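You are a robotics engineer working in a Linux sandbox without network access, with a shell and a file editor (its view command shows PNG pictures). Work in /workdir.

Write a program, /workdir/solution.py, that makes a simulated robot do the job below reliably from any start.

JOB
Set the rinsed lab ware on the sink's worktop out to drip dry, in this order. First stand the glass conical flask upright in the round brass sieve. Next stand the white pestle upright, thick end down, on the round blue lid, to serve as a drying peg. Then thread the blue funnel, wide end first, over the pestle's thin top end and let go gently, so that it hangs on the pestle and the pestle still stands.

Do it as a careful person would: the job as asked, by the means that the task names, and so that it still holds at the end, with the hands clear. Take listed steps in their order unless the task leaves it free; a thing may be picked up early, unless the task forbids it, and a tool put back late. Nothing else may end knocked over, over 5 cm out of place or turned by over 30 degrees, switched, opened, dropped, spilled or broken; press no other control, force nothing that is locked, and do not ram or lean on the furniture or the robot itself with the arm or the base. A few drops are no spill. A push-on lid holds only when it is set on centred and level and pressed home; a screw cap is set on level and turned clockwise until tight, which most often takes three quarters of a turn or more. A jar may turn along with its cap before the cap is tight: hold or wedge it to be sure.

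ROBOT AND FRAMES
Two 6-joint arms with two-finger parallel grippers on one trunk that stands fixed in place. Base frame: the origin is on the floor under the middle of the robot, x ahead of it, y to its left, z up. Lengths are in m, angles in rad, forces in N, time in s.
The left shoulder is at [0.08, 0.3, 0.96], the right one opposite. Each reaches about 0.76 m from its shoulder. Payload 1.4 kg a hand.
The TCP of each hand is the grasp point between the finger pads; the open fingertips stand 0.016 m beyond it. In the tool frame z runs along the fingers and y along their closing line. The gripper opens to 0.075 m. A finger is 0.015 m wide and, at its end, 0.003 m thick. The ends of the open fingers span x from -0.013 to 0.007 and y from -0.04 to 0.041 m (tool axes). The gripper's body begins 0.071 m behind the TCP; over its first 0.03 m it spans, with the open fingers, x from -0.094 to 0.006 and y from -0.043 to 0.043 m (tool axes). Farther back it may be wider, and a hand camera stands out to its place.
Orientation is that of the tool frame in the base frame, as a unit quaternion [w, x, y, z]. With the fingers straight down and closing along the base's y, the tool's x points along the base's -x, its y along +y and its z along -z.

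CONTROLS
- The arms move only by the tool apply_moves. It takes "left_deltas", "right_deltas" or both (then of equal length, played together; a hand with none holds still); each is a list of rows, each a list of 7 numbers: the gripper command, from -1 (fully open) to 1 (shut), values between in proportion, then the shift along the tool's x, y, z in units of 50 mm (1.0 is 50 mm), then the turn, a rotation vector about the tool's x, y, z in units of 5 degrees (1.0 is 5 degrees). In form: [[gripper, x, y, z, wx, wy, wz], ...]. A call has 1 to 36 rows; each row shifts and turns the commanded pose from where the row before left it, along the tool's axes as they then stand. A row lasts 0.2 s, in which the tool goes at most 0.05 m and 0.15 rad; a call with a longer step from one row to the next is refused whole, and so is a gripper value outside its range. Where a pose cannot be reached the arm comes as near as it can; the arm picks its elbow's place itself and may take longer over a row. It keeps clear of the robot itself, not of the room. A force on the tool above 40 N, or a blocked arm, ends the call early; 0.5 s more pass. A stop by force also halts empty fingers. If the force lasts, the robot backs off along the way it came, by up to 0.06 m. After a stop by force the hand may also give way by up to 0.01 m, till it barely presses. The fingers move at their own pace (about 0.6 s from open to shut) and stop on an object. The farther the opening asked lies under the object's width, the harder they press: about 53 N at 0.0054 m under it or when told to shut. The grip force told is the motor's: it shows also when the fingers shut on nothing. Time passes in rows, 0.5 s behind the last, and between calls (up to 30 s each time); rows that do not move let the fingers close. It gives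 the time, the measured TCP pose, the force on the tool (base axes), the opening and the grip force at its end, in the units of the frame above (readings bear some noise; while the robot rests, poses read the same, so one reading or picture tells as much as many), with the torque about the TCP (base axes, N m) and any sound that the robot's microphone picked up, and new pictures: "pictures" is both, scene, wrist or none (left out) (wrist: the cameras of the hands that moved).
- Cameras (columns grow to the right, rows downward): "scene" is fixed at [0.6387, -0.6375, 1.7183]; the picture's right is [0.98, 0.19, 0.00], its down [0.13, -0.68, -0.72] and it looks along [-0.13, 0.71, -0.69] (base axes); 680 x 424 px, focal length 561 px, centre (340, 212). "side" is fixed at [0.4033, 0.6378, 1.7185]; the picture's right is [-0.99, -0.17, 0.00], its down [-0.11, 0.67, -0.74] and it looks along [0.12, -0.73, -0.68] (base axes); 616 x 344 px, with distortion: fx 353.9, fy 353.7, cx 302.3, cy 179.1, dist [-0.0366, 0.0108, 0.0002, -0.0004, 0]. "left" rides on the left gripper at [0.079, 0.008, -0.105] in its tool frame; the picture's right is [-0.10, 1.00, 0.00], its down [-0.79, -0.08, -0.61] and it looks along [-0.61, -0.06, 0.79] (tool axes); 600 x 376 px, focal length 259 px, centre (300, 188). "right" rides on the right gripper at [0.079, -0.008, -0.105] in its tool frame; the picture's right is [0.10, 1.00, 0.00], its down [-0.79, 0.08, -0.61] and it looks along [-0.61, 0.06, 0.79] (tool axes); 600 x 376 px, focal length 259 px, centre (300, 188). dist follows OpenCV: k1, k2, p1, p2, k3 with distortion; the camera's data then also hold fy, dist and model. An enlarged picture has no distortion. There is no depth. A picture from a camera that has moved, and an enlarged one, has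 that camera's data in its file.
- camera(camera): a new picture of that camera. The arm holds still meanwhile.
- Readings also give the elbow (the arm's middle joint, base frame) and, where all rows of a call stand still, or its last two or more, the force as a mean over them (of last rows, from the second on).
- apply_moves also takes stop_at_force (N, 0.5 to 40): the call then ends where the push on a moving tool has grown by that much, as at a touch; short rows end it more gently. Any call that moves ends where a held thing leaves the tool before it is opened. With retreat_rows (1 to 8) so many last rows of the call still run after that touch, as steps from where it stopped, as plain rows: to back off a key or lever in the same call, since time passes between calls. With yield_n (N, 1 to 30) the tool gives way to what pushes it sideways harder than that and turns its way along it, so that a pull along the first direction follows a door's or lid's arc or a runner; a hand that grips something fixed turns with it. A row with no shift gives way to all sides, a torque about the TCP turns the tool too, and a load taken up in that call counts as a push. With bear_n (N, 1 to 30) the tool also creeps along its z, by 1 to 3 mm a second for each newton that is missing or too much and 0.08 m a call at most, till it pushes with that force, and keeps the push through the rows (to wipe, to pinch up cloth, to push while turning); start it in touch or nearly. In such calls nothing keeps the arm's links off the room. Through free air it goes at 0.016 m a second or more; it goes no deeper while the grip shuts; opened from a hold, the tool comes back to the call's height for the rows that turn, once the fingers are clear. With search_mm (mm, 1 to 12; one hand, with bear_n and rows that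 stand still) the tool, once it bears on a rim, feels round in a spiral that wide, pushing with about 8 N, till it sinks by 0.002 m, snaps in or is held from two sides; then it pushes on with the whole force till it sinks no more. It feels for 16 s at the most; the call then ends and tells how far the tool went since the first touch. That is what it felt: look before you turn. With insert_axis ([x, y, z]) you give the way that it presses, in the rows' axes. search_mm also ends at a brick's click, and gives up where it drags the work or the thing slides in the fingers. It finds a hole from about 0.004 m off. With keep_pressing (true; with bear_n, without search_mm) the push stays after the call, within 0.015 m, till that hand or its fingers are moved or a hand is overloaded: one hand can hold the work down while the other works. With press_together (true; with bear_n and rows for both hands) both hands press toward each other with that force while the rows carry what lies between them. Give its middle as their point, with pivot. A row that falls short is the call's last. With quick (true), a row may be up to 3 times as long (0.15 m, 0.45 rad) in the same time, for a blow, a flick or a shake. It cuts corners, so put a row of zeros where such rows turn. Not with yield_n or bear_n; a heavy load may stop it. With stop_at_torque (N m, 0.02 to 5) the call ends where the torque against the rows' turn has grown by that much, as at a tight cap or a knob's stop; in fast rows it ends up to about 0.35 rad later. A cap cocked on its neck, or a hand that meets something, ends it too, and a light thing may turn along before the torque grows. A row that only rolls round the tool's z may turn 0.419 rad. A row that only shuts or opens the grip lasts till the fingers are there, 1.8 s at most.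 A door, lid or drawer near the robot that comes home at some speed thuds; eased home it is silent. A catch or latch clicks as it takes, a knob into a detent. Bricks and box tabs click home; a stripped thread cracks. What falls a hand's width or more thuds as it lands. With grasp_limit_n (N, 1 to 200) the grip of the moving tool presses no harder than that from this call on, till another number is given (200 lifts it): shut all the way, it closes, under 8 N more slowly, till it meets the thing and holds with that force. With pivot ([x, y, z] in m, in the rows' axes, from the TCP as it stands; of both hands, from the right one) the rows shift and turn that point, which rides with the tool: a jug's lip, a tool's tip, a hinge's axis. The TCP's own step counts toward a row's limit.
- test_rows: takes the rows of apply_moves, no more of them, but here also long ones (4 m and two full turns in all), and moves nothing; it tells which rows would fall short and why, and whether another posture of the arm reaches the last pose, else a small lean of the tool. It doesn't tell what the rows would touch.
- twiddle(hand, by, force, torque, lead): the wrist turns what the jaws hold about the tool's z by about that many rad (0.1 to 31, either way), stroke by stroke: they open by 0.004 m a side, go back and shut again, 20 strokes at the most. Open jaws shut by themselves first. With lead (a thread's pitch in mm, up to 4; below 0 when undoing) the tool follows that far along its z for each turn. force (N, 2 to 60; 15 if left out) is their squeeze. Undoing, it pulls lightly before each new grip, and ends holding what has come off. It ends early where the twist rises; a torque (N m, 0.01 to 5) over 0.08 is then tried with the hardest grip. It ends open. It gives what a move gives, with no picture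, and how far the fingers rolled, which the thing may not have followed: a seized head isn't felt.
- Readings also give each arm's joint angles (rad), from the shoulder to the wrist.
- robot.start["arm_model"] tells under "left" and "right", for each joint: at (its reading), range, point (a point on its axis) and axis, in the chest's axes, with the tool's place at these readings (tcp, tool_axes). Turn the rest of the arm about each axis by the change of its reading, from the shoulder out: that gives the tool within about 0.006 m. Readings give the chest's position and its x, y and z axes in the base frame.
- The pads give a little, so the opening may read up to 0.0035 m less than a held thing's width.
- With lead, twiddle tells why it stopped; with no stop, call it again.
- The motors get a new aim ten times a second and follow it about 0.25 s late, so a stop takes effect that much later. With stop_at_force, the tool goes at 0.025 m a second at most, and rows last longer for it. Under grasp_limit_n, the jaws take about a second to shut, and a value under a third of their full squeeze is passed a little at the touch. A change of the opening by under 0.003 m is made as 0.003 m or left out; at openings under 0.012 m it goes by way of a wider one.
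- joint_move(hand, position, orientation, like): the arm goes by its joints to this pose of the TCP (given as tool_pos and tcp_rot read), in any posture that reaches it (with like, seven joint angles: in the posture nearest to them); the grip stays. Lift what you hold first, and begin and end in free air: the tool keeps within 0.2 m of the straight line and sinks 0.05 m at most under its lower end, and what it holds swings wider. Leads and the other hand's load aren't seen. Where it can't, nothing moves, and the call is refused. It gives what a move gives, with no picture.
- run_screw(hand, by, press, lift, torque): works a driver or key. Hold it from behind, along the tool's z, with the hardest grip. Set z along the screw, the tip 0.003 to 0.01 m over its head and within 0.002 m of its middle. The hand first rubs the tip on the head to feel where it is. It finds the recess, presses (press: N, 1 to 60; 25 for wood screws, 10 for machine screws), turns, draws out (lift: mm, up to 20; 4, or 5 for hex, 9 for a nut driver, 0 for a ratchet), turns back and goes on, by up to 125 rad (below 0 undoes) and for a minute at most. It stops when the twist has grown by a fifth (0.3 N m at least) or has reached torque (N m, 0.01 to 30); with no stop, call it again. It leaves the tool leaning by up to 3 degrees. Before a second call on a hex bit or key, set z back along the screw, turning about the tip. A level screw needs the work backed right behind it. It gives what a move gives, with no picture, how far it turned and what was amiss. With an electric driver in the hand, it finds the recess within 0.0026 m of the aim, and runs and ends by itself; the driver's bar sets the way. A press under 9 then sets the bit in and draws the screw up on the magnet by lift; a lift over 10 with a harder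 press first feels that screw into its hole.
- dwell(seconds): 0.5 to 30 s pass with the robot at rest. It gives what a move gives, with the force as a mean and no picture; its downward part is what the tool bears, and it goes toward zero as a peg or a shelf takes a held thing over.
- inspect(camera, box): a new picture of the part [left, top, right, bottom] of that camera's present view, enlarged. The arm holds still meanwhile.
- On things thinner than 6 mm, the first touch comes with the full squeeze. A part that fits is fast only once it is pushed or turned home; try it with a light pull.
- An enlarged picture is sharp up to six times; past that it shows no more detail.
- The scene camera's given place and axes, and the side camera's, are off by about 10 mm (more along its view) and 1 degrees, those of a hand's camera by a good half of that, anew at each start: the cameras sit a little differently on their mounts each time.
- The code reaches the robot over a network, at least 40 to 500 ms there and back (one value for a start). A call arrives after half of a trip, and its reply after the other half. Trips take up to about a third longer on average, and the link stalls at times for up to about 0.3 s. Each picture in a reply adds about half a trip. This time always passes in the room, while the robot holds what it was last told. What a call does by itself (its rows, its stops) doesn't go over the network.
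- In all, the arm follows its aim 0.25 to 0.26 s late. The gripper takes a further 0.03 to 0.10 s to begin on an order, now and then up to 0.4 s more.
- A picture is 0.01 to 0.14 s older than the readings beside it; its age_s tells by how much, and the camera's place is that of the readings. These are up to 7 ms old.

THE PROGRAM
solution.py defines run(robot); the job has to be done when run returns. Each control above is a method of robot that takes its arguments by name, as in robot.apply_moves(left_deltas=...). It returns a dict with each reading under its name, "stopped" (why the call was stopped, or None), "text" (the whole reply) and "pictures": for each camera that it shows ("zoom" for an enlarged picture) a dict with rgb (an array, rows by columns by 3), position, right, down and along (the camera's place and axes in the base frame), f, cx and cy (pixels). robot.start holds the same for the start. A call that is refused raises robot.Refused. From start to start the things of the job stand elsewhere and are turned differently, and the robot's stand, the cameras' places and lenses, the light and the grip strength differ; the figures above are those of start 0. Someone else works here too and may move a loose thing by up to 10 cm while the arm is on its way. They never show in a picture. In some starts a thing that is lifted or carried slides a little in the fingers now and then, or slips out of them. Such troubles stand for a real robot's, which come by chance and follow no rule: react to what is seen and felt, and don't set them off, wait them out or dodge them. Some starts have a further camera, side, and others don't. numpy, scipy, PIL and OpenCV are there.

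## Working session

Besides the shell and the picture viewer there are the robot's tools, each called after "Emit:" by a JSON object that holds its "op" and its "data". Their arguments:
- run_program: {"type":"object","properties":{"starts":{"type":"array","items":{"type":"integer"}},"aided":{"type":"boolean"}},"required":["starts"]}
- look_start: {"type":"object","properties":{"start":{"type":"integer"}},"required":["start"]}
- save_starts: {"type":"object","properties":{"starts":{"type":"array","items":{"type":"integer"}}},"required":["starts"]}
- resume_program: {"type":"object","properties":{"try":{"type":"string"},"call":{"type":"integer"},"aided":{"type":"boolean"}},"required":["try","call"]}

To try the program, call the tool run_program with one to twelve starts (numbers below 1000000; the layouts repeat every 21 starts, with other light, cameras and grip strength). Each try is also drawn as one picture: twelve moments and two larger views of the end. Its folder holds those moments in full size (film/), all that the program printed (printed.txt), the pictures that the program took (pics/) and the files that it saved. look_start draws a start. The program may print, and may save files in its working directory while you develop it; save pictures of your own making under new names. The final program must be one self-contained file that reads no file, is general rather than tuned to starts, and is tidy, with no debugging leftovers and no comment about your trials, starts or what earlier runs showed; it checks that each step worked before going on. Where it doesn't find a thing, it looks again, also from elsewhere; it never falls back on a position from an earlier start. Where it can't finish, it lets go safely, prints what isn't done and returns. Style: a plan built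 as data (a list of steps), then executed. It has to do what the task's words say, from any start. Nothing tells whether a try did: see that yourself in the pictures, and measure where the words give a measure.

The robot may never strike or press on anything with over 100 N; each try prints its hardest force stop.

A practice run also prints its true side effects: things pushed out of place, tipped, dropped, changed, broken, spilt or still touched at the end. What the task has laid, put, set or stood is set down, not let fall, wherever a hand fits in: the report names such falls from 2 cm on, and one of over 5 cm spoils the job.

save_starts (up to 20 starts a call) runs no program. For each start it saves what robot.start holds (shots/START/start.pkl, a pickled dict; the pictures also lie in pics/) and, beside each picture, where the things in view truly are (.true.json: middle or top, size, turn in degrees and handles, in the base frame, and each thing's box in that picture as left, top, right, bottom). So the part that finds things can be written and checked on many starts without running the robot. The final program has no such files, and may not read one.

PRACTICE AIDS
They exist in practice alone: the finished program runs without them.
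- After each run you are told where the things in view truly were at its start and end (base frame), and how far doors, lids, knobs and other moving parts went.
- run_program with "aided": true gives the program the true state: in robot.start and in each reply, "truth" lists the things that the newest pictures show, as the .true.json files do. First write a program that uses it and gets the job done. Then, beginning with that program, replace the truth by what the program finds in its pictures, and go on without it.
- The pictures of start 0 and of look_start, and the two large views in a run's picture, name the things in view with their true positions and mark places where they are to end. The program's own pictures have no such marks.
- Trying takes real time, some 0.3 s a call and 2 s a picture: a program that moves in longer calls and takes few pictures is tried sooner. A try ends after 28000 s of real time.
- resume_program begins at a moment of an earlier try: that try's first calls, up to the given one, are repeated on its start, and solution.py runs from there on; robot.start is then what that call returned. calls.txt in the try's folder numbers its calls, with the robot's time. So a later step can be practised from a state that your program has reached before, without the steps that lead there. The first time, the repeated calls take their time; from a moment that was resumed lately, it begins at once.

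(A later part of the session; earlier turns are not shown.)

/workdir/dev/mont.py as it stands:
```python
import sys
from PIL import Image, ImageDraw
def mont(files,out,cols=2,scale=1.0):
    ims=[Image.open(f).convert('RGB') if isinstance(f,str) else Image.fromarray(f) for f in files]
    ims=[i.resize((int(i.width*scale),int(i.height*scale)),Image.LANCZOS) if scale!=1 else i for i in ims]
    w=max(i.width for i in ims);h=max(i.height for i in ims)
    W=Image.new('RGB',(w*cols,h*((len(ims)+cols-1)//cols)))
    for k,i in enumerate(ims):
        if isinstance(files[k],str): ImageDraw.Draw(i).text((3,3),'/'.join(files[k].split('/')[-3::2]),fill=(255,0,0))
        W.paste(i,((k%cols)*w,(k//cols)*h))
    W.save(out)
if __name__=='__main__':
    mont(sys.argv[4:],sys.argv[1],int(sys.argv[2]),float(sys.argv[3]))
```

View /tmp/a.png

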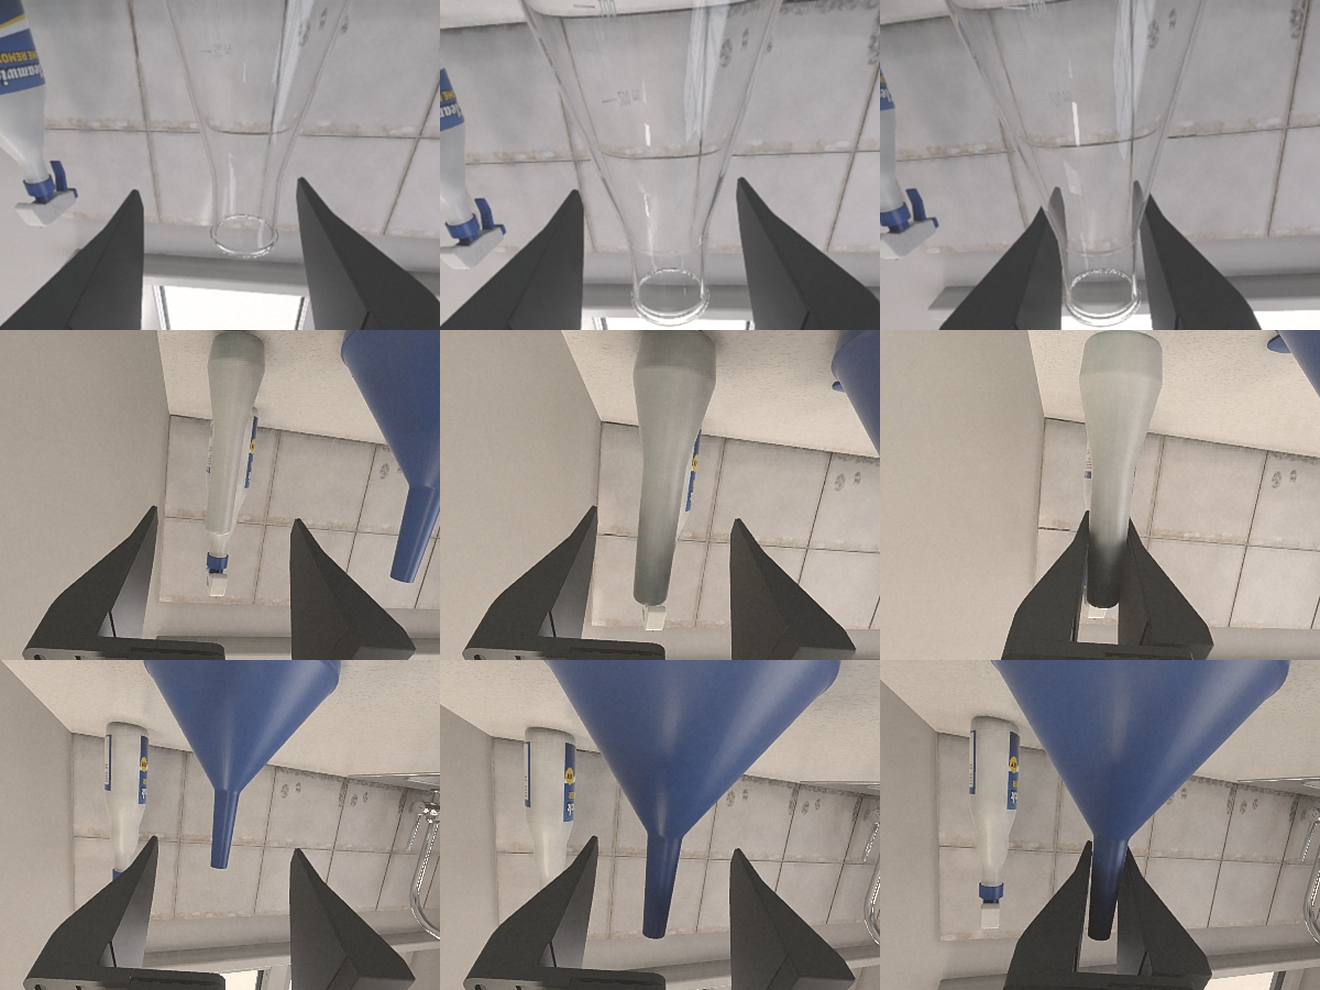

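```bash
cd /workdir; cat src/a_head.py src/b_things.py
```

```text
"""Set the rinsed lab ware out to drip dry: flask in the sieve, pestle on the lid, funnel on the pestle."""
import itertools

import cv2
import numpy as np
from scipy.ndimage import gaussian_filter1d
from scipy.spatial.transform import Rotation

WORKTOP = 0.91
UP = np.array([0.0, 0.0, 1.0])

# The things are solids of revolution. Lengths in mm, profiles as (radius, height) from the axis round to the axis.
#   profile: the outer shape       rings: profile corners that show as whole circles (glass)
#   bulk: what to keep clear of    floor: the height at which another thing rests on it
#   grip: heights to take it at, the best first    room: how far off its middle a thing may be set
SHAPES = {
    "flask": dict(profile=[(0, 0), (39.5, 0), (42, 3), (16.8, 108), (16.8, 141), (19.5, 143.5), (18, 145), (0, 145)],
                  rings=(2, 5), grip=(122, 132)),
    "pestle": dict(profile=[(0, 0), (9.5, 0), (15.5, 4.5), (17.7, 11), (17.3, 18), (12, 40), (10, 52), (9, 116),
                            (6.5, 120), (0, 120)], grip=(98, 108), floor=47.5, room=0),
    "funnel": dict(profile=[(0, 0), (57.5, 0), (57.5, 6), (8.1, 72), (5.9, 125), (0, 125)], grip=(100, 112),
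                   bulk=[(0, 0), (77, 0), (77, 4), (57.5, 6), (8.1, 72), (5.9, 125), (0, 125)]),
    "sieve": dict(profile=[(0, 0), (100, 0), (100, 50), (0, 50)], floor=10, room=30,
                  bulk=[(0, 0), (100, 0), (100, 50), (97, 50), (97, 10), (0, 10)]),
    "lid": dict(profile=[(0, 0), (67.5, 0), (67.5, 12), (0, 12)], floor=3, room=15,
                bulk=[(0, 0), (67.5, 0), (67.5, 12), (65, 12), (65, 3), (0, 3)]),
}


def unit(v):
    return v / np.maximum(np.linalg.norm(v, axis=-1, keepdims=True), 1e-12)


def turn(rotvec):
    return Rotation.from_rotvec(rotvec).as_matrix()


def rotvec_of(R):
    return Rotation.from_matrix(R).as_rotvec()


def swing(a, b):
    """The smallest rotation that takes direction a to direction b."""
    axis = np.cross(a, b)
    return turn(unit(axis) * np.arctan2(np.linalg.norm(axis), np.dot(a, b)))


def heading(angle):
    return np.stack([np.cos(angle), np.sin(angle), np.zeros_like(angle)], -1)


def tool_axes(yaw, pitch):
    """The tool's axes with a level closing line, pointing along yaw and down by pitch."""
    yaw, pitch = np.broadcast_arrays(np.asarray(yaw, float), pitch)
    z = heading(yaw) * np.cos(pitch)[..., None] - UP * np.sin(pitch)[..., None]
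    y = heading(yaw + np.pi / 2)
    return np.stack([np.cross(y, z), y, z], -1)


def grid(*axes):
    return np.stack(np.meshgrid(*axes, indexing="ij"), -1).reshape(-1, len(axes))


def span(half, step):
    n = int(round(half / step))
    return np.arange(-n, n + 1) * step


class Trouble(Exception):
    """A step did not go as meant."""


class Body:
    """A rigid frame: place p and axes R."""

    def __init__(self, p, R=None):
        self.p = np.array(p, float)
        self.R = np.eye(3) if R is None else np.array(R, float)

    def __matmul__(self, other):
        return Body(self.p + self.R @ other.p, self.R @ other.R)

    def inverse(self):
        return Body(-self.R.T @ self.p, self.R.T)

    def put(self, other):
        self.p, self.R = other.p.copy(), other.R.copy()

    def shifted(self, by):
        return Body(self.p + by, self.R)


class Thing(Body):
    """A solid of revolution; p is the middle of its foot, the z of R its axis."""
    CELL, REACH, BELOW = 0.002, 0.24, 0.12

    def __init__(self, name, p=(0, 0, WORKTOP), R=None):
        super().__init__(p, R)
        shape = SHAPES[name]
        self.name = name
        self.profile = np.array(shape["profile"]) / 1000
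        self.bulk = np.array(shape.get("bulk", shape["profile"])) / 1000
        self.rings = shape.get("rings", ())
        self.grips = np.array(shape.get("grip", ())) / 1000
        self.floor, self.room = shape.get("floor", 0) / 1000, shape.get("room", 0) / 1000
        self.width, self.height = self.profile.max(0)
        free = np.ones((int(0.4 / self.CELL), int(self.REACH / self.CELL)), np.uint8)
        cv2.fillPoly(free, [np.round((self.bulk + [0, self.BELOW]) / self.CELL).astype(np.int32)], 0)
        self.field = cv2.distanceTransform(free, cv2.DIST_L2, 5) * self.CELL

    @property
    def axis(self):
        return self.R[:, 2]

    @property
    def tilt(self):
        return np.degrees(np.arccos(np.clip(self.axis[2], -1, 1)))

    def at(self, h):
        return self.p + h * self.axis

    def radius(self, h):
        return np.interp(h, self.profile[1:-1, 1], self.profile[1:-1, 0])

    def distance(self, points):
        q = (points - self.p) @ self.R
        rows, cols = self.field.shape
        row = np.clip((q[..., 2] + self.BELOW) / self.CELL + 0.5, 0, rows - 1).astype(int)
        col = np.minimum(np.hypot(q[..., 0], q[..., 1]) / self.CELL + 0.5, cols - 1).astype(int)
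        return self.field[row, col]

    def skin(self):
        """Points over its surface, in its own frame."""
        rings = [(self.bulk[:, 0].max(), 0.0)] + [(self.radius(h), h) for h in (0.025, 0.05, 0.08)]
        return np.vstack([r * heading(np.linspace(0, 2 * np.pi, max(4, int(r / 0.003)), endpoint=False)) + h * UP
                          for r, h in rings])

    def outline(self, eye, step=0.004):
        """Points and tangents of the edges that it shows to a camera at eye."""
        e = self.R.T @ (eye - self.p)
        facing = np.arctan2(e[1], e[0])
        corner, side = self.profile, np.diff(self.profile, axis=0)
        normal = unit(side[:, ::-1] * [1, -1])
        cosine = (normal * (corner[:-1] - [0, e[2]])).sum(1) / np.maximum(normal[:, 0] * np.hypot(*e[:2]), 1e-9)
        limb = np.arccos(np.clip(cosine, -1, 1))
        points, tangents = [], []
        for k, sign in itertools.product(range(1, len(side)), (-1, 1)):
            if side[k - 1, 0] * side[k, 1] > side[k - 1, 1] * side[k, 0]:
                low, high = (0, np.pi) if k in self.rings else sorted(limb[k - 1:k + 1])
                angle = facing + sign * (low + (high - low) * spread((high - low) * corner[k, 0], step))
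                points.append(corner[k, 0] * heading(angle) + corner[k, 1] * UP)
                tangents.append(heading(angle + np.pi / 2))
            if abs(cosine[k]) < 1:
                plane = np.array([heading(facing + sign * limb[k]), UP])
                along = spread(np.hypot(*side[k]), step)[:, None]
                points.append((corner[k] + along * side[k]) @ plane)
                tangents.append(np.ones_like(along) * unit(side[k]) @ plane)
        points, tangents = np.vstack(points) @ self.R.T + self.p, np.vstack(tangents) @ self.R.T
        if self.rings:
            return points, tangents
        shown = ~self.hides(eye, points, margin=-0.0007, beyond=1.0)
        return points[shown], tangents[shown]

    def hides(self, eye, points, margin=0.002, beyond=0.0):
        """Which of the points it hides from a camera at eye."""
        e, rays = self.R.T @ (eye - self.p), (points - eye) @ self.R
        length = np.linalg.norm(rays, axis=1, keepdims=True)
        size = np.hypot(self.height / 2, self.width)
        t = (rays / length @ (self.height / 2 * UP - e))[:, None] + np.linspace(-size, size, 40)
        q = e + t[..., None] * (rays / length)[:, None]
        inside = ((np.abs(q[..., 2] - self.height / 2) < self.height / 2 + margin)
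                  & (np.hypot(q[..., 0], q[..., 1]) < self.radius(q[..., 2]) + margin))
        return (inside & (t < length + beyond)).any(1)


def spread(length, step):
    """Fractions that lie about step apart along a length."""
    n = int(round(length / step))
    return (np.arange(n) + 0.5) / max(n, 1)


class Fingers(Body):
    """The two fingers' edges as their own hand's camera sees them; the frame is the tool's."""
    EDGE = np.array([(-39.5, 1.6, -22), (-5.8, 0, 16), (6.8, 0, 16), (6.8, 3, 16), (6.8, 7.7, -10.2),
                     (6.8, 21, -42)]) / 1000

    def __init__(self, gap):
        super().__init__((0, 0, 0))
        self.gap = gap

    def outline(self, eye, step=0.002):
        points, tangents = [], []
        for sign in (-1, 1):
            edge = (self.EDGE + [0, self.gap / 2, 0]) * [1, sign, 1]
            for a, b in zip(edge, edge[1:]):
                along = spread(np.linalg.norm(b - a), step)[:, None]
                points.append(a + along * (b - a))
                tangents.append(np.ones_like(along) * unit(b - a))
        return np.vstack(points) @ self.R.T + self.p, np.vstack(tangents) @ self.R.T
```

```bash
cd /workdir; cat src/d_arm.py src/e_plan.py
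```

```text
class Arm:
    """One arm. Poses are true ones: the readings corrected by what the cameras have shown (shift, lean)."""
    WRIST = np.array([-0.043, 0.0, -0.167])
    WRIST_LINK = 0.0737
    FULL_GAP = 0.075

    def __init__(self, robot, name):
        self.robot, self.name = robot, name
        joints = np.array(robot.start["arm_model"][name]["point"]) + robot.start["chest position"]
        self.base = joints[0] * [1, 1, 0]
        self.shoulder = np.hypot(*(joints[1] - joints[0])[:2]), joints[1][2]
        self.upper, self.fore = np.linalg.norm(joints[3] - joints[1]), np.linalg.norm(joints[4] - joints[3])
        self.shift, self.lean = np.zeros(3), np.eye(3)
        self.grip = -1.0
        self.held = self.in_hand = None
        self.note(robot.start)
        self.aim = Body(self.read.p, self.read.R)

    def note(self, reply):
        w, x, y, z = reply[self.name + "_tcp_rot"]
        self.read = Body(reply[self.name + "_tool_pos"], Rotation.from_quat([x, y, z, w]).as_matrix())
        self.gap = reply[self.name + "_finger_gap"]
        if self.held:
            self.held.put(self.pose @ self.in_hand)

    @property
    def pose(self):
        return Body(self.read.p + self.shift, self.lean @ self.read.R)

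    def as_read(self, p, R):
        return p - self.shift, self.lean.T @ R

    def bearing(self, p):
        return np.arctan2(p[..., 1] - self.base[1], p[..., 0] - self.base[0])

    def posture(self, p, R):
        """For tool poses: how far inside its limits the arm stays (m), and its shoulder, elbow and wrist."""
        p, R = self.as_read(p, R)
        centre = p + R @ self.WRIST
        out = heading(self.bearing(centre))
        forward, rise = (R[..., 2] * out).sum(-1), R[..., 2, 2]
        slope = np.arctan2(rise, forward)
        wrist = centre - self.WRIST_LINK * (out * np.cos(slope)[..., None] + UP * np.sin(slope)[..., None])
        shoulder = self.base + out * self.shoulder[0] + UP * self.shoulder[1]
        far, high = ((wrist - shoulder) * out).sum(-1), (wrist - shoulder)[..., 2]
        length = np.maximum(np.hypot(far, high), 1e-3)
        lift = np.arctan2(high, far) + np.arccos(
            np.clip((self.upper ** 2 + length ** 2 - self.fore ** 2) / (2 * self.upper * length), -1, 1))
        elbow = shoulder + self.upper * (out * np.cos(lift)[..., None] + UP * np.sin(lift)[..., None])
        bend = np.arctan2((wrist - elbow)[..., 2], ((wrist - elbow) * out).sum(-1)) - slope
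        slack = np.minimum.reduce([self.upper + self.fore - length, length - 0.12, 0.3 * (1.75 - bend),
                                   0.3 * (bend + 1.25), 0.3 * (np.hypot(forward, rise) - 0.3), 0.3 * (2.9 - lift)])
        return slack, shoulder, elbow, wrist

    def hand_balls(self, gap):
        """Balls (x, y, z, radius) in the tool frame that cover fingers, gripper, wrist and camera."""
        finger = np.array([(1, 3, 11, 6), (0, 4, -3, 7), (-1, 6, -18, 8), (-3, 9, -34, 10), (-5, 12, -50, 12),
                           (-5, 12, -66, 12), (-18, 5, -12, 8), (-28, 8, -34, 14), (-36, 10, -58, 18),
                           (-68, 10, -60, 18)]) + [0, 500 * gap, 0, 0]
        side = 9 if self.name == "left" else -9
        body = [(x, y, -84, 20) for x in (-14, -44, -74) for y in (-28, 0, 28)]
        body += [(-43, 0, -120, 32), (-43, 0, -160, 33), (-43, 0, -200, 36), (-90, 0, -167, 36)]
        body += [(x, side, -117, 9) for x in (0, 20, 40, 60)] + [(87, side, -116, 17)]
        return np.vstack([finger, finger * [1, -1, 1, 1], body]) / 1000

    def balls(self, p, R, gap, load=None):
        """For tool poses: the arm's slack, and middles and radii of balls that cover the arm and its load."""
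        local = self.hand_balls(gap)
        if load is not None:
            local = np.vstack([local, np.c_[load, np.zeros(len(load))]])
        slack, shoulder, elbow, wrist = self.posture(p, R)
        links = [wrist + t * (elbow - wrist) for t in np.linspace(0, 1, 7)]
        links += [elbow + t * (shoulder - elbow) for t in np.linspace(0.2, 1, 5)]
        middles = np.concatenate([p[..., None, :] + local[:, :3] @ np.swapaxes(R, -1, -2), np.stack(links, -2)], -2)
        return slack, middles, np.r_[local[:, 3], np.full(len(links), 0.042)]

    def hides(self, eye, points):
        """Which of the points the arm hides from a camera at eye."""
        _, middles, radii = self.balls(self.pose.p, self.pose.R, self.gap)
        apart = np.linalg.norm(middles - eye, axis=1) > radii + 0.028
        middles, radii = middles[apart] - eye, radii[apart]
        length = np.linalg.norm(points - eye, axis=1, keepdims=True)
        along = (points - eye) / length @ middles.T
        return ((along > 0) & (along < length) & ((middles ** 2).sum(1) - along ** 2 < (radii + 0.003) ** 2)).any(1)

    def send(self, rows, **options):
        reply = self.robot.apply_moves(**{self.name + "_deltas": rows}, **options)
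        self.note(reply)
        if reply["stopped"]:
            self.aim = Body(self.read.p, self.read.R)
            raise Trouble(f"the {self.name} arm stopped: {reply['stopped']}")

    def command(self, aims):
        """Play poses, given as the arm reads them, one to a row."""
        rows = []
        for aim in aims:
            step = self.aim.inverse() @ aim
            rows.append([self.grip, *(step.p / 0.05).tolist(), *(np.degrees(rotvec_of(step.R)) / 5).tolist()])
            self.aim = aim
        for part in np.array_split(rows, -(-len(rows) // 36)):
            self.send(part.tolist())

    def follow(self, poses, speed):
        """Go through poses at speed (m/s), starting and ending softly."""
        keys = [self.aim] + [Body(*self.as_read(pose.p, pose.R)) for pose in poses]
        turns = [rotvec_of(b.R @ a.R.T) for a, b in zip(keys, keys[1:])]
        cost = [max(np.linalg.norm(b.p - a.p) / (0.2 * speed), np.linalg.norm(w) / min(0.09, 0.8 * speed), 1e-6)
                for a, b, w in zip(keys, keys[1:], turns)]
        marks = np.r_[0, np.cumsum(cost)]
        pace = np.ones(int(marks[-1]) + 3)
        pace[[0, -1]] = 0.35
        aims = []
        for s in np.interp(np.cumsum(pace) / pace.sum() * marks[-1], marks, np.arange(len(keys))):
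            k = min(int(s), len(turns) - 1)
            aims.append(Body(keys[k].p + (s - k) * (keys[k + 1].p - keys[k].p), turn((s - k) * turns[k]) @ keys[k].R))
        self.command(aims)

    def settle(self, goal, within=0.002, tries=5):
        """Work off what the soft joints leave between the pose and the goal."""
        for _ in range(tries):
            miss = goal.p - self.pose.p
            if np.linalg.norm(miss) < within:
                break
            p, R = self.as_read(goal.p, goal.R)
            lead = np.clip(self.aim.p + miss * min(1, 0.012 / np.linalg.norm(miss)) - p, -0.025, 0.025)
            self.command([Body((self.aim.p + p + lead) / 2, R), Body(p + lead, R)])

    def slide(self, goal, speed=0.05, within=0.002):
        """Go straight to a near goal and settle there."""
        self.follow([goal], speed)
        self.settle(goal, within)

    def set_gap(self, gap, **options):
        self.grip = float(1 - 2 * gap / self.FULL_GAP)
        self.send([[self.grip, 0, 0, 0, 0, 0, 0]], **options)

    def to_polar(self, pose):
        """A pose as bearing, distance, height, yaw off the bearing, pitch and roll."""
        bearing, z = self.bearing(pose.p), pose.R[:, 2]
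        yaw = np.arctan2(-pose.R[0, 1], pose.R[1, 1])
        pitch = np.arctan2(-z[2], z @ heading(yaw))
        off = (yaw - bearing + np.pi) % (2 * np.pi) - np.pi
        return np.array([bearing, np.hypot(*(pose.p - self.base)[:2]), pose.p[2], off, pitch])

    def from_polar(self, q):
        return (self.base + q[..., 1:2] * heading(q[..., 0]) + q[..., 2:3] * UP,
                tool_axes(q[..., 0] + q[..., 3], q[..., 4]))


STAND_OFF = 0.065
LIFT = 0.025


def clearance(arm, p, R, gap, things, load=None, other=None):
    """For tool poses: the arm's slack, and the least distance of arm and load to things, worktop and other arm."""
    slack, middles, radii = arm.balls(p, R, gap, load)
    room = (middles[..., :-12, 2] - radii[:-12]).min(-1) - WORKTOP + 0.004
    for thing in things:
        room = np.minimum(room, (thing.distance(middles) - radii).min(-1))
    if other:
        _, theirs, _ = other.balls(other.pose.p, other.pose.R, other.gap)
        apart = np.linalg.norm(middles[..., ::5, None, :] - theirs[::6], axis=-1)
        room = np.minimum(room, apart.min((-1, -2)) - 0.09)
    return slack, room


def unease(slack, room):
    """The cost of being near the arm's limits or near an obstacle."""
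    return (np.maximum(0.015 - slack, 0) / 0.01) ** 2 + (np.maximum(0.028 - room, 0) / 0.008) ** 2 \
        + 1e3 * ((slack < 0) | (room < 0.003)) * (1 + 100 * np.maximum(-slack, -room).clip(0))


def route(arm, goal, things, other):
    """A clear way for the arm and its load to the goal, low where it carries something."""
    load = arm.held.skin() @ arm.in_hand.R.T + arm.in_hand.p if arm.held else None
    a, b = arm.to_polar(arm.pose), arm.to_polar(goal)
    blend = np.array([np.interp(np.linspace(0, 4, 45), np.arange(5), row) for row in np.eye(5)]).T

    def poses(vias):
        ends = np.ones((len(vias), 1, 1))
        return arm.from_polar(blend @ np.concatenate([ends * a, vias, ends * b], 1))

    def judge(vias):
        p, R = poses(vias)
        slack, room = clearance(arm, p, R, arm.gap, things, load, other)
        slack[:, [0, 1, -2, -1]], room[:, [0, -1]] = 1, 1
        steps = np.linalg.norm(np.diff(p, axis=1), axis=-1) + 0.1 * np.linalg.norm(np.diff(R, axis=1), axis=(-1, -2))
        worry = unease(slack + 0.002, room)
        height = 5 * (p[:, 1:, 2] - WORKTOP) if arm.held else 0
        return (steps * (1 + height + worry[:, 1:])).sum(1) + 0.02 * worry.max(1), worry.max(1)

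    straight = a + (b - a) * np.array([[0.25], [0.5], [0.75]])
    best, rng = straight[None], np.random.default_rng(0)
    if judge(best)[1][0] > 1:
        scale = np.array([0.12, 0.06, 0.05, 0.1, 0.0 if arm.held else 0.15])
        vias = a + (b - a) * np.sort(rng.uniform(-0.4, 1.4, (240, 3, 1)).clip(0, 1), axis=1)
        vias[..., 0] += rng.normal(0, 0.12, (240, 1))
        vias[..., 1] -= rng.uniform(0, 0.2, (240, 1)) * rng.uniform(0, 1, (240, 3))
        vias[..., 2] = np.maximum(vias[..., 2], rng.uniform(1.0, 1.25, (240, 1)))
        for shrink in (1, 0.7, 0.5, 0.35, 0.25, 0.15, None):
            vias = np.concatenate([best, vias])
            best = vias[np.argsort(judge(vias)[0])[:4]]
            if shrink:
                vias = np.repeat(best, 15, 0) + shrink * scale * rng.normal(size=(60, 3, 5)) * rng.integers(2, size=(60, 3, 1))
        if judge(best[:1])[1][0] >= 1e3:
            raise Trouble(f"no clear way for the {arm.name} arm")
    p, R = poses(best[:1])
    return [Body(*pose) for pose in zip(p[0, 1:-1], R[0, 1:-1])] + [goal]


def backwards(R):
    """The way an open hand leaves a thing: back along its fingers, but never downward."""
    back = -R[..., 2]
    return unit(back - UP * np.minimum(back[..., 2:], 0))


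def grip_pose(foot, yaw, grasp):
    """Tool poses on an upright thing; a grasp is (pitch, height on the thing, its axis' depth beyond the TCP)."""
    R = tool_axes(yaw, grasp[..., 0])
    return foot + grasp[..., 1:2] * UP - grasp[..., 2:3] * R[..., 2], R


def visit_cost(arm, p, R, rise, things):
    """The cost of coming to tool poses with an open hand and of leaving them upward by rise, or the reverse."""
    back = backwards(R)
    way = np.stack([p, p + 0.5 * STAND_OFF * back, p + STAND_OFF * back, p + rise], -2)
    slack, room = clearance(arm, way, np.stack([R] * 4, -3), arm.FULL_GAP, things)
    return unease(slack.min(-1), room.min(-1))


YAWS = np.radians([0, -10, 10, -20, 20, -32, 32, -45, 45])


def pick_costs(arm, thing, things):
    """All grasps of a standing thing, each with its best yaw and its cost."""
    grasps = grid(np.radians([-8, -4, 0, 4, 8, 14, 20, 26]), thing.grips, (-0.002, 0.004, 0.008))
    yaws = arm.bearing(thing.p) + YAWS
    p, R = grip_pose(thing.p, yaws, grasps[:, None])
    cost = visit_cost(arm, p, R, LIFT * UP + 0.012 * backwards(R), things) + (YAWS / 0.5) ** 2
    liking = ((grasps[:, 0] - 0.35) / 0.3) ** 2 + 60 * (grasps[:, 1] - thing.grips[0]) \
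        + ((grasps[:, 2] + 0.002) / 0.006) ** 2 + 4 * np.hypot(*(thing.p - arm.base)[:2])
    return grasps, yaws[cost.argmin(1)], cost.min(1) + liking


def place_costs(arm, grasps, feet, rise, things):
    """For each grasp and foot: the best yaw to set the thing down with, and its cost."""
    yaws = arm.bearing(feet)[:, None] + YAWS
    p, R = grip_pose(feet[:, None], yaws, grasps[:, None, None])
    cost = visit_cost(arm, p, R, rise * UP, things) + (YAWS / 0.5) ** 2
    return yaws[np.arange(len(feet)), cost.argmin(2)], cost.min(2)


def seats(arm, support):
    """Feet for a thing on a support, their costs, and how far it has to rise to clear the support's top."""
    ring = heading(arm.bearing(support.p) + np.radians([180, 120, 240, 60, 300]))
    offsets = np.vstack([np.zeros(3), support.room / 2 * ring, support.room * ring][:3 if support.room else 1])
    cost = (np.linalg.norm(offsets, axis=1) / 0.015) ** 2
    return support.at(support.floor) + offsets, cost, support.height - support.floor + 0.016
```

```bash
cd /workdir; cat dev/skel.py; cat dev/vis0.py; cat dev/fing2.py; ls dev runs
```

```text
import pickle, time
FULL={'flask':'conical flask','sieve':'test sieve','pestle':'porcelain pestle','lid':'quicklime tub lid','funnel':'funnel'}
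np.set_printoptions(precision=4,suppress=True,linewidth=200)
OUT=open('out.txt','w')
def say(*a): print(*a,file=OUT,flush=True)
def run(robot):
    LOG=[]
    try: main(robot,LOG)
    except Trouble as e: print('TROUBLE',e)
    finally: pickle.dump(LOG,open('log.pkl','wb'))
def main(robot,LOG):
    s=robot.start; LOG.append(('start',s))
    W={k:Thing(k) for k in FULL}; TR={}
    def truth(r):
        for k,n in FULL.items():
            for t in r.get('truth',[]):
                if t['name']==n: TR[k]=t
    def foot(k):
        t=TR[k]; p=np.array(t['centre']); p[2]=t['foot_top_z'][0]
        if k=='funnel': p-=0.01*heading(np.radians(t['yaw']))
        return p
    truth(s)
    for k in W: W[k].p=foot(k)
    arms=[Arm(robot,'left'),Arm(robot,'right')]
    def snap(tag,cams,a=None,k=None):
        for c in cams:
            r=robot.camera(camera=c); truth(r)
            LOG.append((tag+':'+c,dict(r=r,truth=dict(TR),arms={x.name:(x.read.p,x.read.R,x.gap) for x in arms})))
        if a:
            say(tag,a.name,'pos',a.read.p,'lead',(a.aim.p-a.read.p)*1000,'gap',a.gap,k,foot(k),'rel',(foot(k)-a.read.p)*1000,'tilt',TR[k]['tilt'])
            for j in W:
                if j!=k and np.linalg.norm(foot(j)-W[j].p)>0.004: say('   MOVED',j,W[j].p,foot(j),TR[j]['tilt']); W[j].p=foot(j)
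    def park(a,target):
        b=a.bearing(target); p,R=a.from_polar(np.array([b,0.24,1.15,0,np.radians(60)]))
        a.follow(route(a,Body(p,R),list(W.values()),None),0.18)
    mid=np.mean([t.p for t in W.values()],0)
    for a in arms:
        q=a.to_polar(a.pose)
        a.follow([Body(*a.from_polar(np.array(x))) for x in([q[0],0.24,max(q[2],1.0),0,1.4],[q[0],0.24,1.15,0,1.05])],0.18)
        park(a,mid)
    snap('survey',['scene','left','right'])
    for k,d in(('flask','sieve'),('pestle','lid'),('funnel','pestle')):
        th=W[k]; rest=[t for t in W.values() if t is not th]; opts=[]; t0=time.process_time()
        for a in arms:
            G,Y,C=pick_costs(a,th,rest); feet,fc,rise=seats(a,W[d]); i=np.argsort(C)[:20]; G,Y,C=G[i],Y[i],C[i]
            Y2,C2=place_costs(a,G,feet,rise,rest); tot=C[:,None]+C2+fc; g,f=np.unravel_index(tot.argmin(),tot.shape)
            opts.append((tot[g,f],a,G[g],Y[g],feet[f],Y2[g,f],rise))
        c,a,g,y,ft,y2,rise=min(opts,key=lambda o:o[0]); o=arms[a is arms[0]]
        say(k,a.name,'cost',[round(x[0],1) for x in opts],'pitch',np.degrees(g[0]),g[1:],'off',np.degrees(y-a.bearing(th.p)),np.degrees(y2-a.bearing(ft)),ft-W[d].p,'cpu',time.process_time()-t0)
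        if c>1e3: say('skip'); continue
        park(o,W[d].p)
        p,R=grip_pose(th.p,y,g); st=Body(p+STAND_OFF*backwards(R),R)
        a.follow(route(a,st,list(W.values()),o),0.15); a.settle(st); snap(k+':stand',['scene',a.name],a,k)
        if np.linalg.norm(foot(k)-th.p)>0.004:
            say('   MOVED',k); th.p=foot(k); p,R=grip_pose(th.p,y,g); st=Body(p+STAND_OFF*backwards(R),R); a.slide(st)
        a.slide(Body(p+0.03*backwards(R),R)); snap(k+':near',[a.name],a,k)
        a.slide(Body(p,R)); snap(k+':at',[a.name],a,k)
        a.set_gap(0); snap(k+':shut',['scene',a.name],a,k)
        a.in_hand=a.pose.inverse()@th; a.held=th
        a.slide(Body(p+LIFT*UP+0.012*backwards(R),R),within=0.006); snap(k+':lift',['scene',a.name],a,k)
        p,R=grip_pose(ft,y2,g); hv=Body(p+rise*UP,R)
        t0=time.process_time(); way=route(a,hv,rest,o); say('route cpu',time.process_time()-t0,'zmax',max(w.p[2] for w in way))
        a.follow(way,0.08); a.settle(hv); snap(k+':hover',['scene','side',a.name,o.name],a,k)
        for c in('scene','side',o.name):
            v=LOG[[i for i,x in enumerate(LOG) if x[0]==k+':hover:'+c][0]][1]['r']['pictures'][c]
            dd=th.at(0.04)-v['position']; z=dd@v['along']; u=np.array([v['cx']+v['f']*dd@v['right']/z,v['cy']+v['f']*dd@v['down']/z]); Hh,Ww=v['rgb'].shape[:2]
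            kk=np.clip(z*Hh/v['f']/0.24,1,6); l=int(np.clip(u[0]-Ww/kk/2,0,Ww-Ww/kk)); t=int(np.clip(u[1]-Hh/kk/2,0,Hh-Hh/kk))
            LOG.append((k+':hoverzoom:'+c,dict(r=robot.inspect(camera=c,box=[l,t,int(l+Ww/kk),int(t+Hh/kk)]),truth=dict(TR))))
        err=ft+rise*UP-foot(k); p=p+err
        if k=='funnel': a.slide(Body(p+rise*UP,R))
        for dz in ((0.012,0.006,0.002,-0.002) if k=='funnel' else (0.006,0.002,-0.002,-0.005)):
            a.slide(Body(p+dz*UP,R),within=0.002 if dz>0 else 0.02); snap(k+':down%d'%(dz*1000),['scene'],a,k)
        a.held=None; a.set_gap(a.gap+0.008); a.set_gap(0.075); snap(k+':open',['scene',o.name],a,k); th.p=foot(k); th.R=np.eye(3)
        a.follow([a.pose.shifted(STAND_OFF*backwards(R))],0.06); snap(k+':back',['scene'],a,k)
        park(a,mid)
    snap('end',['scene','left','right'])
import cv2, numpy as np
from scipy.ndimage import gaussian_filter1d
from scipy.spatial.transform import Rotation
TOP=0.91
def turn(w): return Rotation.from_rotvec(w).as_matrix()
def unit(v): return v/np.maximum(np.linalg.norm(v,axis=-1,keepdims=True),1e-12)
PROF={
'flask':[(0,0),(39.5,0),(42,3),(16.8,108),(16.8,141),(19.5,143.5),(18,145),(0,145)],
'pestle':[(0,0),(9.5,0),(15.5,4.5),(17.7,11),(17.3,18),(12,40),(10,52),(9,116),(6.5,120),(0,120)],
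'funnel':[(0,0),(57.5,0),(57.5,6),(8.1,72),(5.9,125),(0,125)],
'sieve':[(0,0),(100,0),(100,50),(0,50)],
'lid':[(0,0),(67.5,0),(67.5,12),(0,12)]}
RINGS={'flask':(2,5)}
class Body:
    def __init__(s,p,R=None): s.p=np.array(p,float); s.R=np.eye(3) if R is None else np.array(R,float)
class Thing(Body):
    def __init__(s,name,p,R=None):
        super().__init__(p,R); s.name=name; s.profile=np.array(PROF[name],float)/1000
    def radius(s,h): return np.interp(h,s.profile[1:-1,1],s.profile[1:-1,0],left=-1,right=-1)
    def outline(s,eye,step=0.004):
        e=s.R.T@(eye-s.p); d=np.hypot(e[0],e[1]); a0=np.arctan2(e[1],e[0])
        pr=s.profile; seg=np.diff(pr,axis=0); n=unit(seg[:,::-1]*[1,-1])
        c=(n[:,0]*pr[:-1,0]+n[:,1]*(pr[:-1,1]-e[2]))/np.maximum(n[:,0]*d,1e-9)
        phi=np.arccos(np.clip(c,-1,1)); P=[];T=[]
        for k in range(1,len(seg)):
            lo,hi=(0,np.pi) if k in RINGS.get(s.name,()) else sorted(phi[k-1:k+1])
            convex=seg[k-1,0]*seg[k,1]>seg[k-1,1]*seg[k,0]
            m=int(round((hi-lo)*pr[k,0]/step)) if convex else 0
            for sg in(-1,1):
                a=a0+sg*(lo+(np.arange(m)+.5)/max(m,1)*(hi-lo))
                P.append(np.c_[pr[k,0]*np.cos(a),pr[k,0]*np.sin(a),np.full(m,pr[k,1])]); T.append(np.c_[np.sin(a),-np.cos(a),0*a])
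                if abs(c[k])<1:
                    j=int(round(np.hypot(*seg[k])/step)); q=pr[k]+seg[k]*((np.arange(j)+.5)/max(j,1))[:,None]; a=a0+sg*phi[k]
                    P.append(q@[[np.cos(a),np.sin(a),0],[0,0,1]]); T.append(np.tile(unit(seg[k])@[[np.cos(a),np.sin(a),0],[0,0,1]],(j,1)))
        P=np.vstack(P)@s.R.T+s.p; T=np.vstack(T)@s.R.T
        if s.name!='flask':
            ok=~s.covers(eye,P,-0.0007,True); P,T=P[ok],T[ok]
        return P,T
    def covers(s,eye,P,margin,behind=False):
        e=s.R.T@(eye-s.p); v=(P-eye)@s.R; L=np.linalg.norm(v,axis=1); v=v/L[:,None]
        H=s.profile[-1,1]; size=np.hypot(H/2,s.profile[:,0].max())+max(margin,0)
        t=(v@([0,0,H/2]-e))[:,None]+np.linspace(-size,size,50)
        q=e+t[...,None]*v[:,None]
        h=q[...,2]; r=np.hypot(q[...,0],q[...,1])
        ins=(h>-margin)&(h<H+margin)&(r<s.radius(np.clip(h,0,H))+margin)
        return (ins if behind else ins&(t<L[:,None])).any(1)
class View:
    def __init__(s,pic,eye=None):
        s.eye=eye or Body(pic['position'],Rotation.from_matrix(np.c_[pic['right'],pic['down'],pic['along']]).as_matrix())
        s.f=pic['f']; s.c=np.array([pic['cx'],pic['cy']])-0.5; s.rgb=pic['rgb']; s.img=pic['rgb'].astype(np.float32)
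    def project(s,P):
        q=(P-s.eye.p)@s.eye.R; return s.c+s.f*q[...,:2]/np.maximum(q[...,2:],1e-3)
    def inside(s,uv,m=4): return (uv>m).all(-1)&(uv<np.array(s.img.shape[1::-1])-1-m).all(-1)
    def edges(s,uv,n,reach):
        o=np.arange(-reach-3,reach+3.01,.5); t=np.arange(-3,4)*1.5
        g=(uv[:,None,None]+o[:,None,None]*n[:,None,None]+t[:,None]*(n[:,::-1]*[1,-1])[:,None,None]).astype(np.float32).reshape(len(uv),-1,2)
        pr=cv2.remap(s.img,g,None,cv2.INTER_LINEAR,borderMode=cv2.BORDER_REPLICATE).reshape(len(uv),len(o),len(t),3).mean(2)
        g=np.linalg.norm(gaussian_filter1d(pr,2,axis=1,order=1),axis=2)[:,5:-5]*2/1.732; o=o[5:-5]
        a,b,c=g[:,:-2],g[:,1:-1],g[:,2:]
        val=np.where((b>=a)&(b>c),np.sqrt(b)*np.exp(-.5*(o[1:-1]/reach*1.5)**2),0)
        k=val.argmax(1); i=np.arange(len(uv)); a,b,c=a[i,k],b[i,k],c[i,k]
        return o[1:-1][k]+.25*(a-c)/np.minimum(a-2*b+c,-1e-6), np.where(val[i,k]>0,b,0)
def trace(v,th,others=()):
    P,T=th.outline(v.eye.p); uv=v.project(P); ok=v.inside(uv)
    for o in others:
        if o is not th: ok&=~o.covers(v.eye.p,P,0.002)
    P,T,uv=P[ok],T[ok],uv[ok]
    return P,uv,unit((v.project(P+1e-4*T)-uv)[:,::-1]*[1,-1])
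def adjust(pairs,free,others=(),reaches=(12,8,5,3,2,2)):
    bodies=list(free); ix={b:6*i for i,b in enumerate(bodies)}; sig=np.concatenate([np.maximum(free[b],1e-7) for b in bodies]); x=np.zeros(len(sig))
    for reach in reaches:
        Js=[];ds=[];ws=[];info=[]
        for v,th in pairs:
            P,uv,n=trace(v,th,others)
            if len(P)<5: continue
            d,g=v.edges(uv,n,reach)
            q=(P-v.eye.p)@v.eye.R
            G=(np.c_[n,-(n*q[:,:2]).sum(1)/q[:,2]]*v.f/q[:,2:])@v.eye.R.T
            J=np.zeros((len(P),len(x)))
            for b,sg in((th,1),(v.eye,-1)):
                if b in ix: J[:,ix[b]:ix[b]+6]=sg*np.c_[G,np.cross(P-b.p,G)]
            Js.append(J*sig);ds.append(d);ws.append(g*g/(g*g+1.0)); info.append((v,th,P,uv,n,d,g,G))
        J=np.vstack(Js);d=np.concatenate(ds);w0=np.concatenate(ws); st=np.zeros(len(x))
        for c in(1,.6,.4,.3):
            w=w0/(1+((d-J@st)/(c*reach))**2)**2/(0.5*reach)**2
            st=np.linalg.solve(J.T@(J*w[:,None])+np.eye(len(x)),J.T@(w*d)-x)
        x+=st
        for b in bodies:
            s=(st*sig)[ix[b]:ix[b]+6]; b.p=b.p+s[:3]; b.R=turn(s[3:])@b.R
    return info
def draw(v,things,others=()):
    im=v.rgb.copy()
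    for th in things:
        P,uv,n=trace(v,th,others)
        for u in uv: cv2.circle(im,tuple(np.round(u*16).astype(int)),12,(255,0,0),-1,cv2.LINE_AA,4)
    return im
FULL={'flask':'conical flask','sieve':'test sieve','pestle':'porcelain pestle','lid':'quicklime tub lid','funnel':'funnel'}
def true_things(tr):
    out={}
    for k,n in FULL.items():
        for t in tr:
            if t['name']==n:
                p=np.array(t['centre']); p[2]=t['foot_top_z'][0]
                if k=='funnel': a=np.radians(t['yaw']); p[:2]-=0.010*np.array([np.cos(a),np.sin(a)])
                out[k]=Thing(k,p)
    return out
import pickle
from vis0 import *
from base0 import qR
from scipy.optimize import least_squares
from mont import mont
np.set_printoptions(precision=2,suppress=True,linewidth=200)
def verts(a): return np.array([[a[0],a[10],a[1]],[a[2],0,16],[a[3],0,16],[a[3],3,16],[a[3],a[4],a[5]],[a[3],a[6],a[7]],[a[3],a[8],a[9]]])/1000
class Fingers(Body):
    name='f'
    def __init__(s,a,gap): super().__init__([0,0,0]); s.a=a; s.gap=gap
    def lines(s):
        V=verts(s.a)+[0,s.gap/2,0]; return [(V[k]*[1,g,1],V[k+1]*[1,g,1]) for g in(1,-1) for k in range(6)]
    def outline(s,eye,step=0.002):
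        P=[];T=[];s.k=[]
        for k,(a,b) in enumerate(s.lines()):
            m=max(1,int(np.linalg.norm(b-a)/step)); P.append(a+(b-a)*((np.arange(m)+.5)/m)[:,None]); T.append(np.tile(unit(b-a),(m,1))); s.k+=[k]*m
        s.k=np.array(s.k); return np.vstack(P),np.vstack(T)
V=[]
for s in range(40):
    d=pickle.load(open(f'../shots/{s}/start.pkl','rb'))
    for h in('left','right'):
        v=View(d['pictures'][h]); R=qR(d[h+'_tcp_rot']); p=np.array(d[h+'_tool_pos']); v.eye=Body(R.T@(v.eye.p-p),R.T@v.eye.R); v.e0=Body(v.eye.p,v.eye.R); v.h=h; V.append(v)
v=V[1]; e=v.eye.p-0.004*v.eye.R[:,2]
def bp(u,ax,val):
    r=v.eye.R@np.r_[(np.array(u)-v.c)/v.f,1]; return (e+r*(val-e[ax])/r[ax])*1000
for u in((371.2,171.5),(241,160.4),(394,201),(464.6,269),(477,291)): print(bp(u,0,.007))
for u in((364.6,185.8),(366,310.8)): print(bp(u,1,.0375))
a=np.array([-45,-22,-6,7,7.5,-4,26,-45,27,-55,0.])
O=np.stack(np.meshgrid(np.arange(-24,25,2),np.arange(-24,25,2),np.arange(-36,37,3)),-1).reshape(-1,3)/1000
for it in range(4):
    F=Fingers(a,.075); obs=[]
    for v in V:
        if it<2:
            v.eye=Body(v.e0.p,v.e0.R); g=cv2.GaussianBlur(v.img.mean(2),(0,0),2); gx=cv2.Sobel(g,cv2.CV_32F,1,0)/8; gy=cv2.Sobel(g,cv2.CV_32F,0,1)/8
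            P,T=F.outline(0,.004); uv=v.project(P); n=unit((v.project(P+1e-4*T)-uv)[:,::-1]*[1,-1]); D=O@v.eye.R.T
            u=np.clip(np.round(v.project(P+D[:,None])).astype(int),0,[599,375]); r=abs(gx[u[...,1],u[...,0]]*n[:,0]+gy[u[...,1],u[...,0]]*n[:,1])
            v.eye.p=v.eye.p-D[(r/(r+4)).mean(1).argmax()]
        adjust([(v,F)],{v.eye:[.01]*3+[.004]*3},(),(8,5,4,3))
        P,T=F.outline(0); uv=v.project(P); n=unit((v.project(P+1e-4*T)-uv)[:,::-1]*[1,-1]); d,g=v.edges(uv,n,6 if it<2 else 3); ok=(g>3)&v.inside(uv)
        obs.append((np.c_[(uv+n*d[:,None]-v.c)/v.f,np.ones(len(uv))][ok],F.k[ok]))
    x0=np.r_[a,np.concatenate([np.r_[(v.eye.p-v.e0.p)@v.e0.R*1000,np.degrees(Rotation.from_matrix(v.e0.R.T@v.eye.R).as_rotvec())] for v in V])]
    def res(x):
        L=np.array(Fingers(x[:11],.075).lines()); out=[]
        for i,(v,(r,k)) in enumerate(zip(V,obs)):
            c=x[11+6*i:17+6*i]; p=v.e0.p+v.e0.R@c[:3]/1000; R=v.e0.R@turn(np.radians(c[3:]))
            N=np.cross(L[:,0]-p,L[:,1]-p)@R; N/=np.linalg.norm(N[:,:2],axis=1)[:,None]
            e=(N[k]*r).sum(1)*v.f; out+=[e/np.sqrt(1+(e/1.0)**2)/1.0,c/[6,6,10,.6,.6,.6]]
        return np.concatenate(out+[[(x[3]-7)/.3,(x[1]+22)/.01,(x[9]+55)/.01]])
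    from scipy.sparse import lil_matrix
    m=len(res(x0)); Sp=lil_matrix((m,len(x0))); Sp[:,:11]=1; j=0
    for i,(r,k) in enumerate(obs): Sp[j:j+len(k)+6,11+6*i:17+6*i]=1; j+=len(k)+6
    x=x0
    from scipy.optimize._numdiff import approx_derivative
    for _ in range(8):
        J=approx_derivative(res,x,method='2-point',abs_step=1e-4,sparsity=Sp); H=(J.T@J).toarray(); x=x-0.8*np.linalg.solve(H+1e-3*np.eye(len(x)),J.T@res(x))
    a=x[:11]; C=x[11:].reshape(-1,6); print(it,a,'rms',np.sqrt(np.mean(res(x)**2)))
    for v,c in zip(V,C): v.eye=Body(v.e0.p+v.e0.R@c[:3]/1000,v.e0.R@turn(np.radians(c[3:])))
for k in(0,1): print('mean',C[k::2].mean(0),'sd',C[k::2].std(0),'max',abs(C[k::2]).max(0))
print(verts(a)*1000)
F=Fingers(a,.075); mont([draw(v,[F])[120:340,50:570] for v in V[:6]],'/tmp/a.png',2,1.3)
dev:
base0.py
cal1.py
cal2.py
e1.py
e2.py
fing1.py
fing2.py
kin0.py
mont.py
ov1.py
skel.py
vis0.py

runs:
002_start1
004_start0
005_start0
006_start0
006_start16
006_start2
006_start4
006_start7
006_start9
007_start0
007_start1
008_start0
008_start1
```

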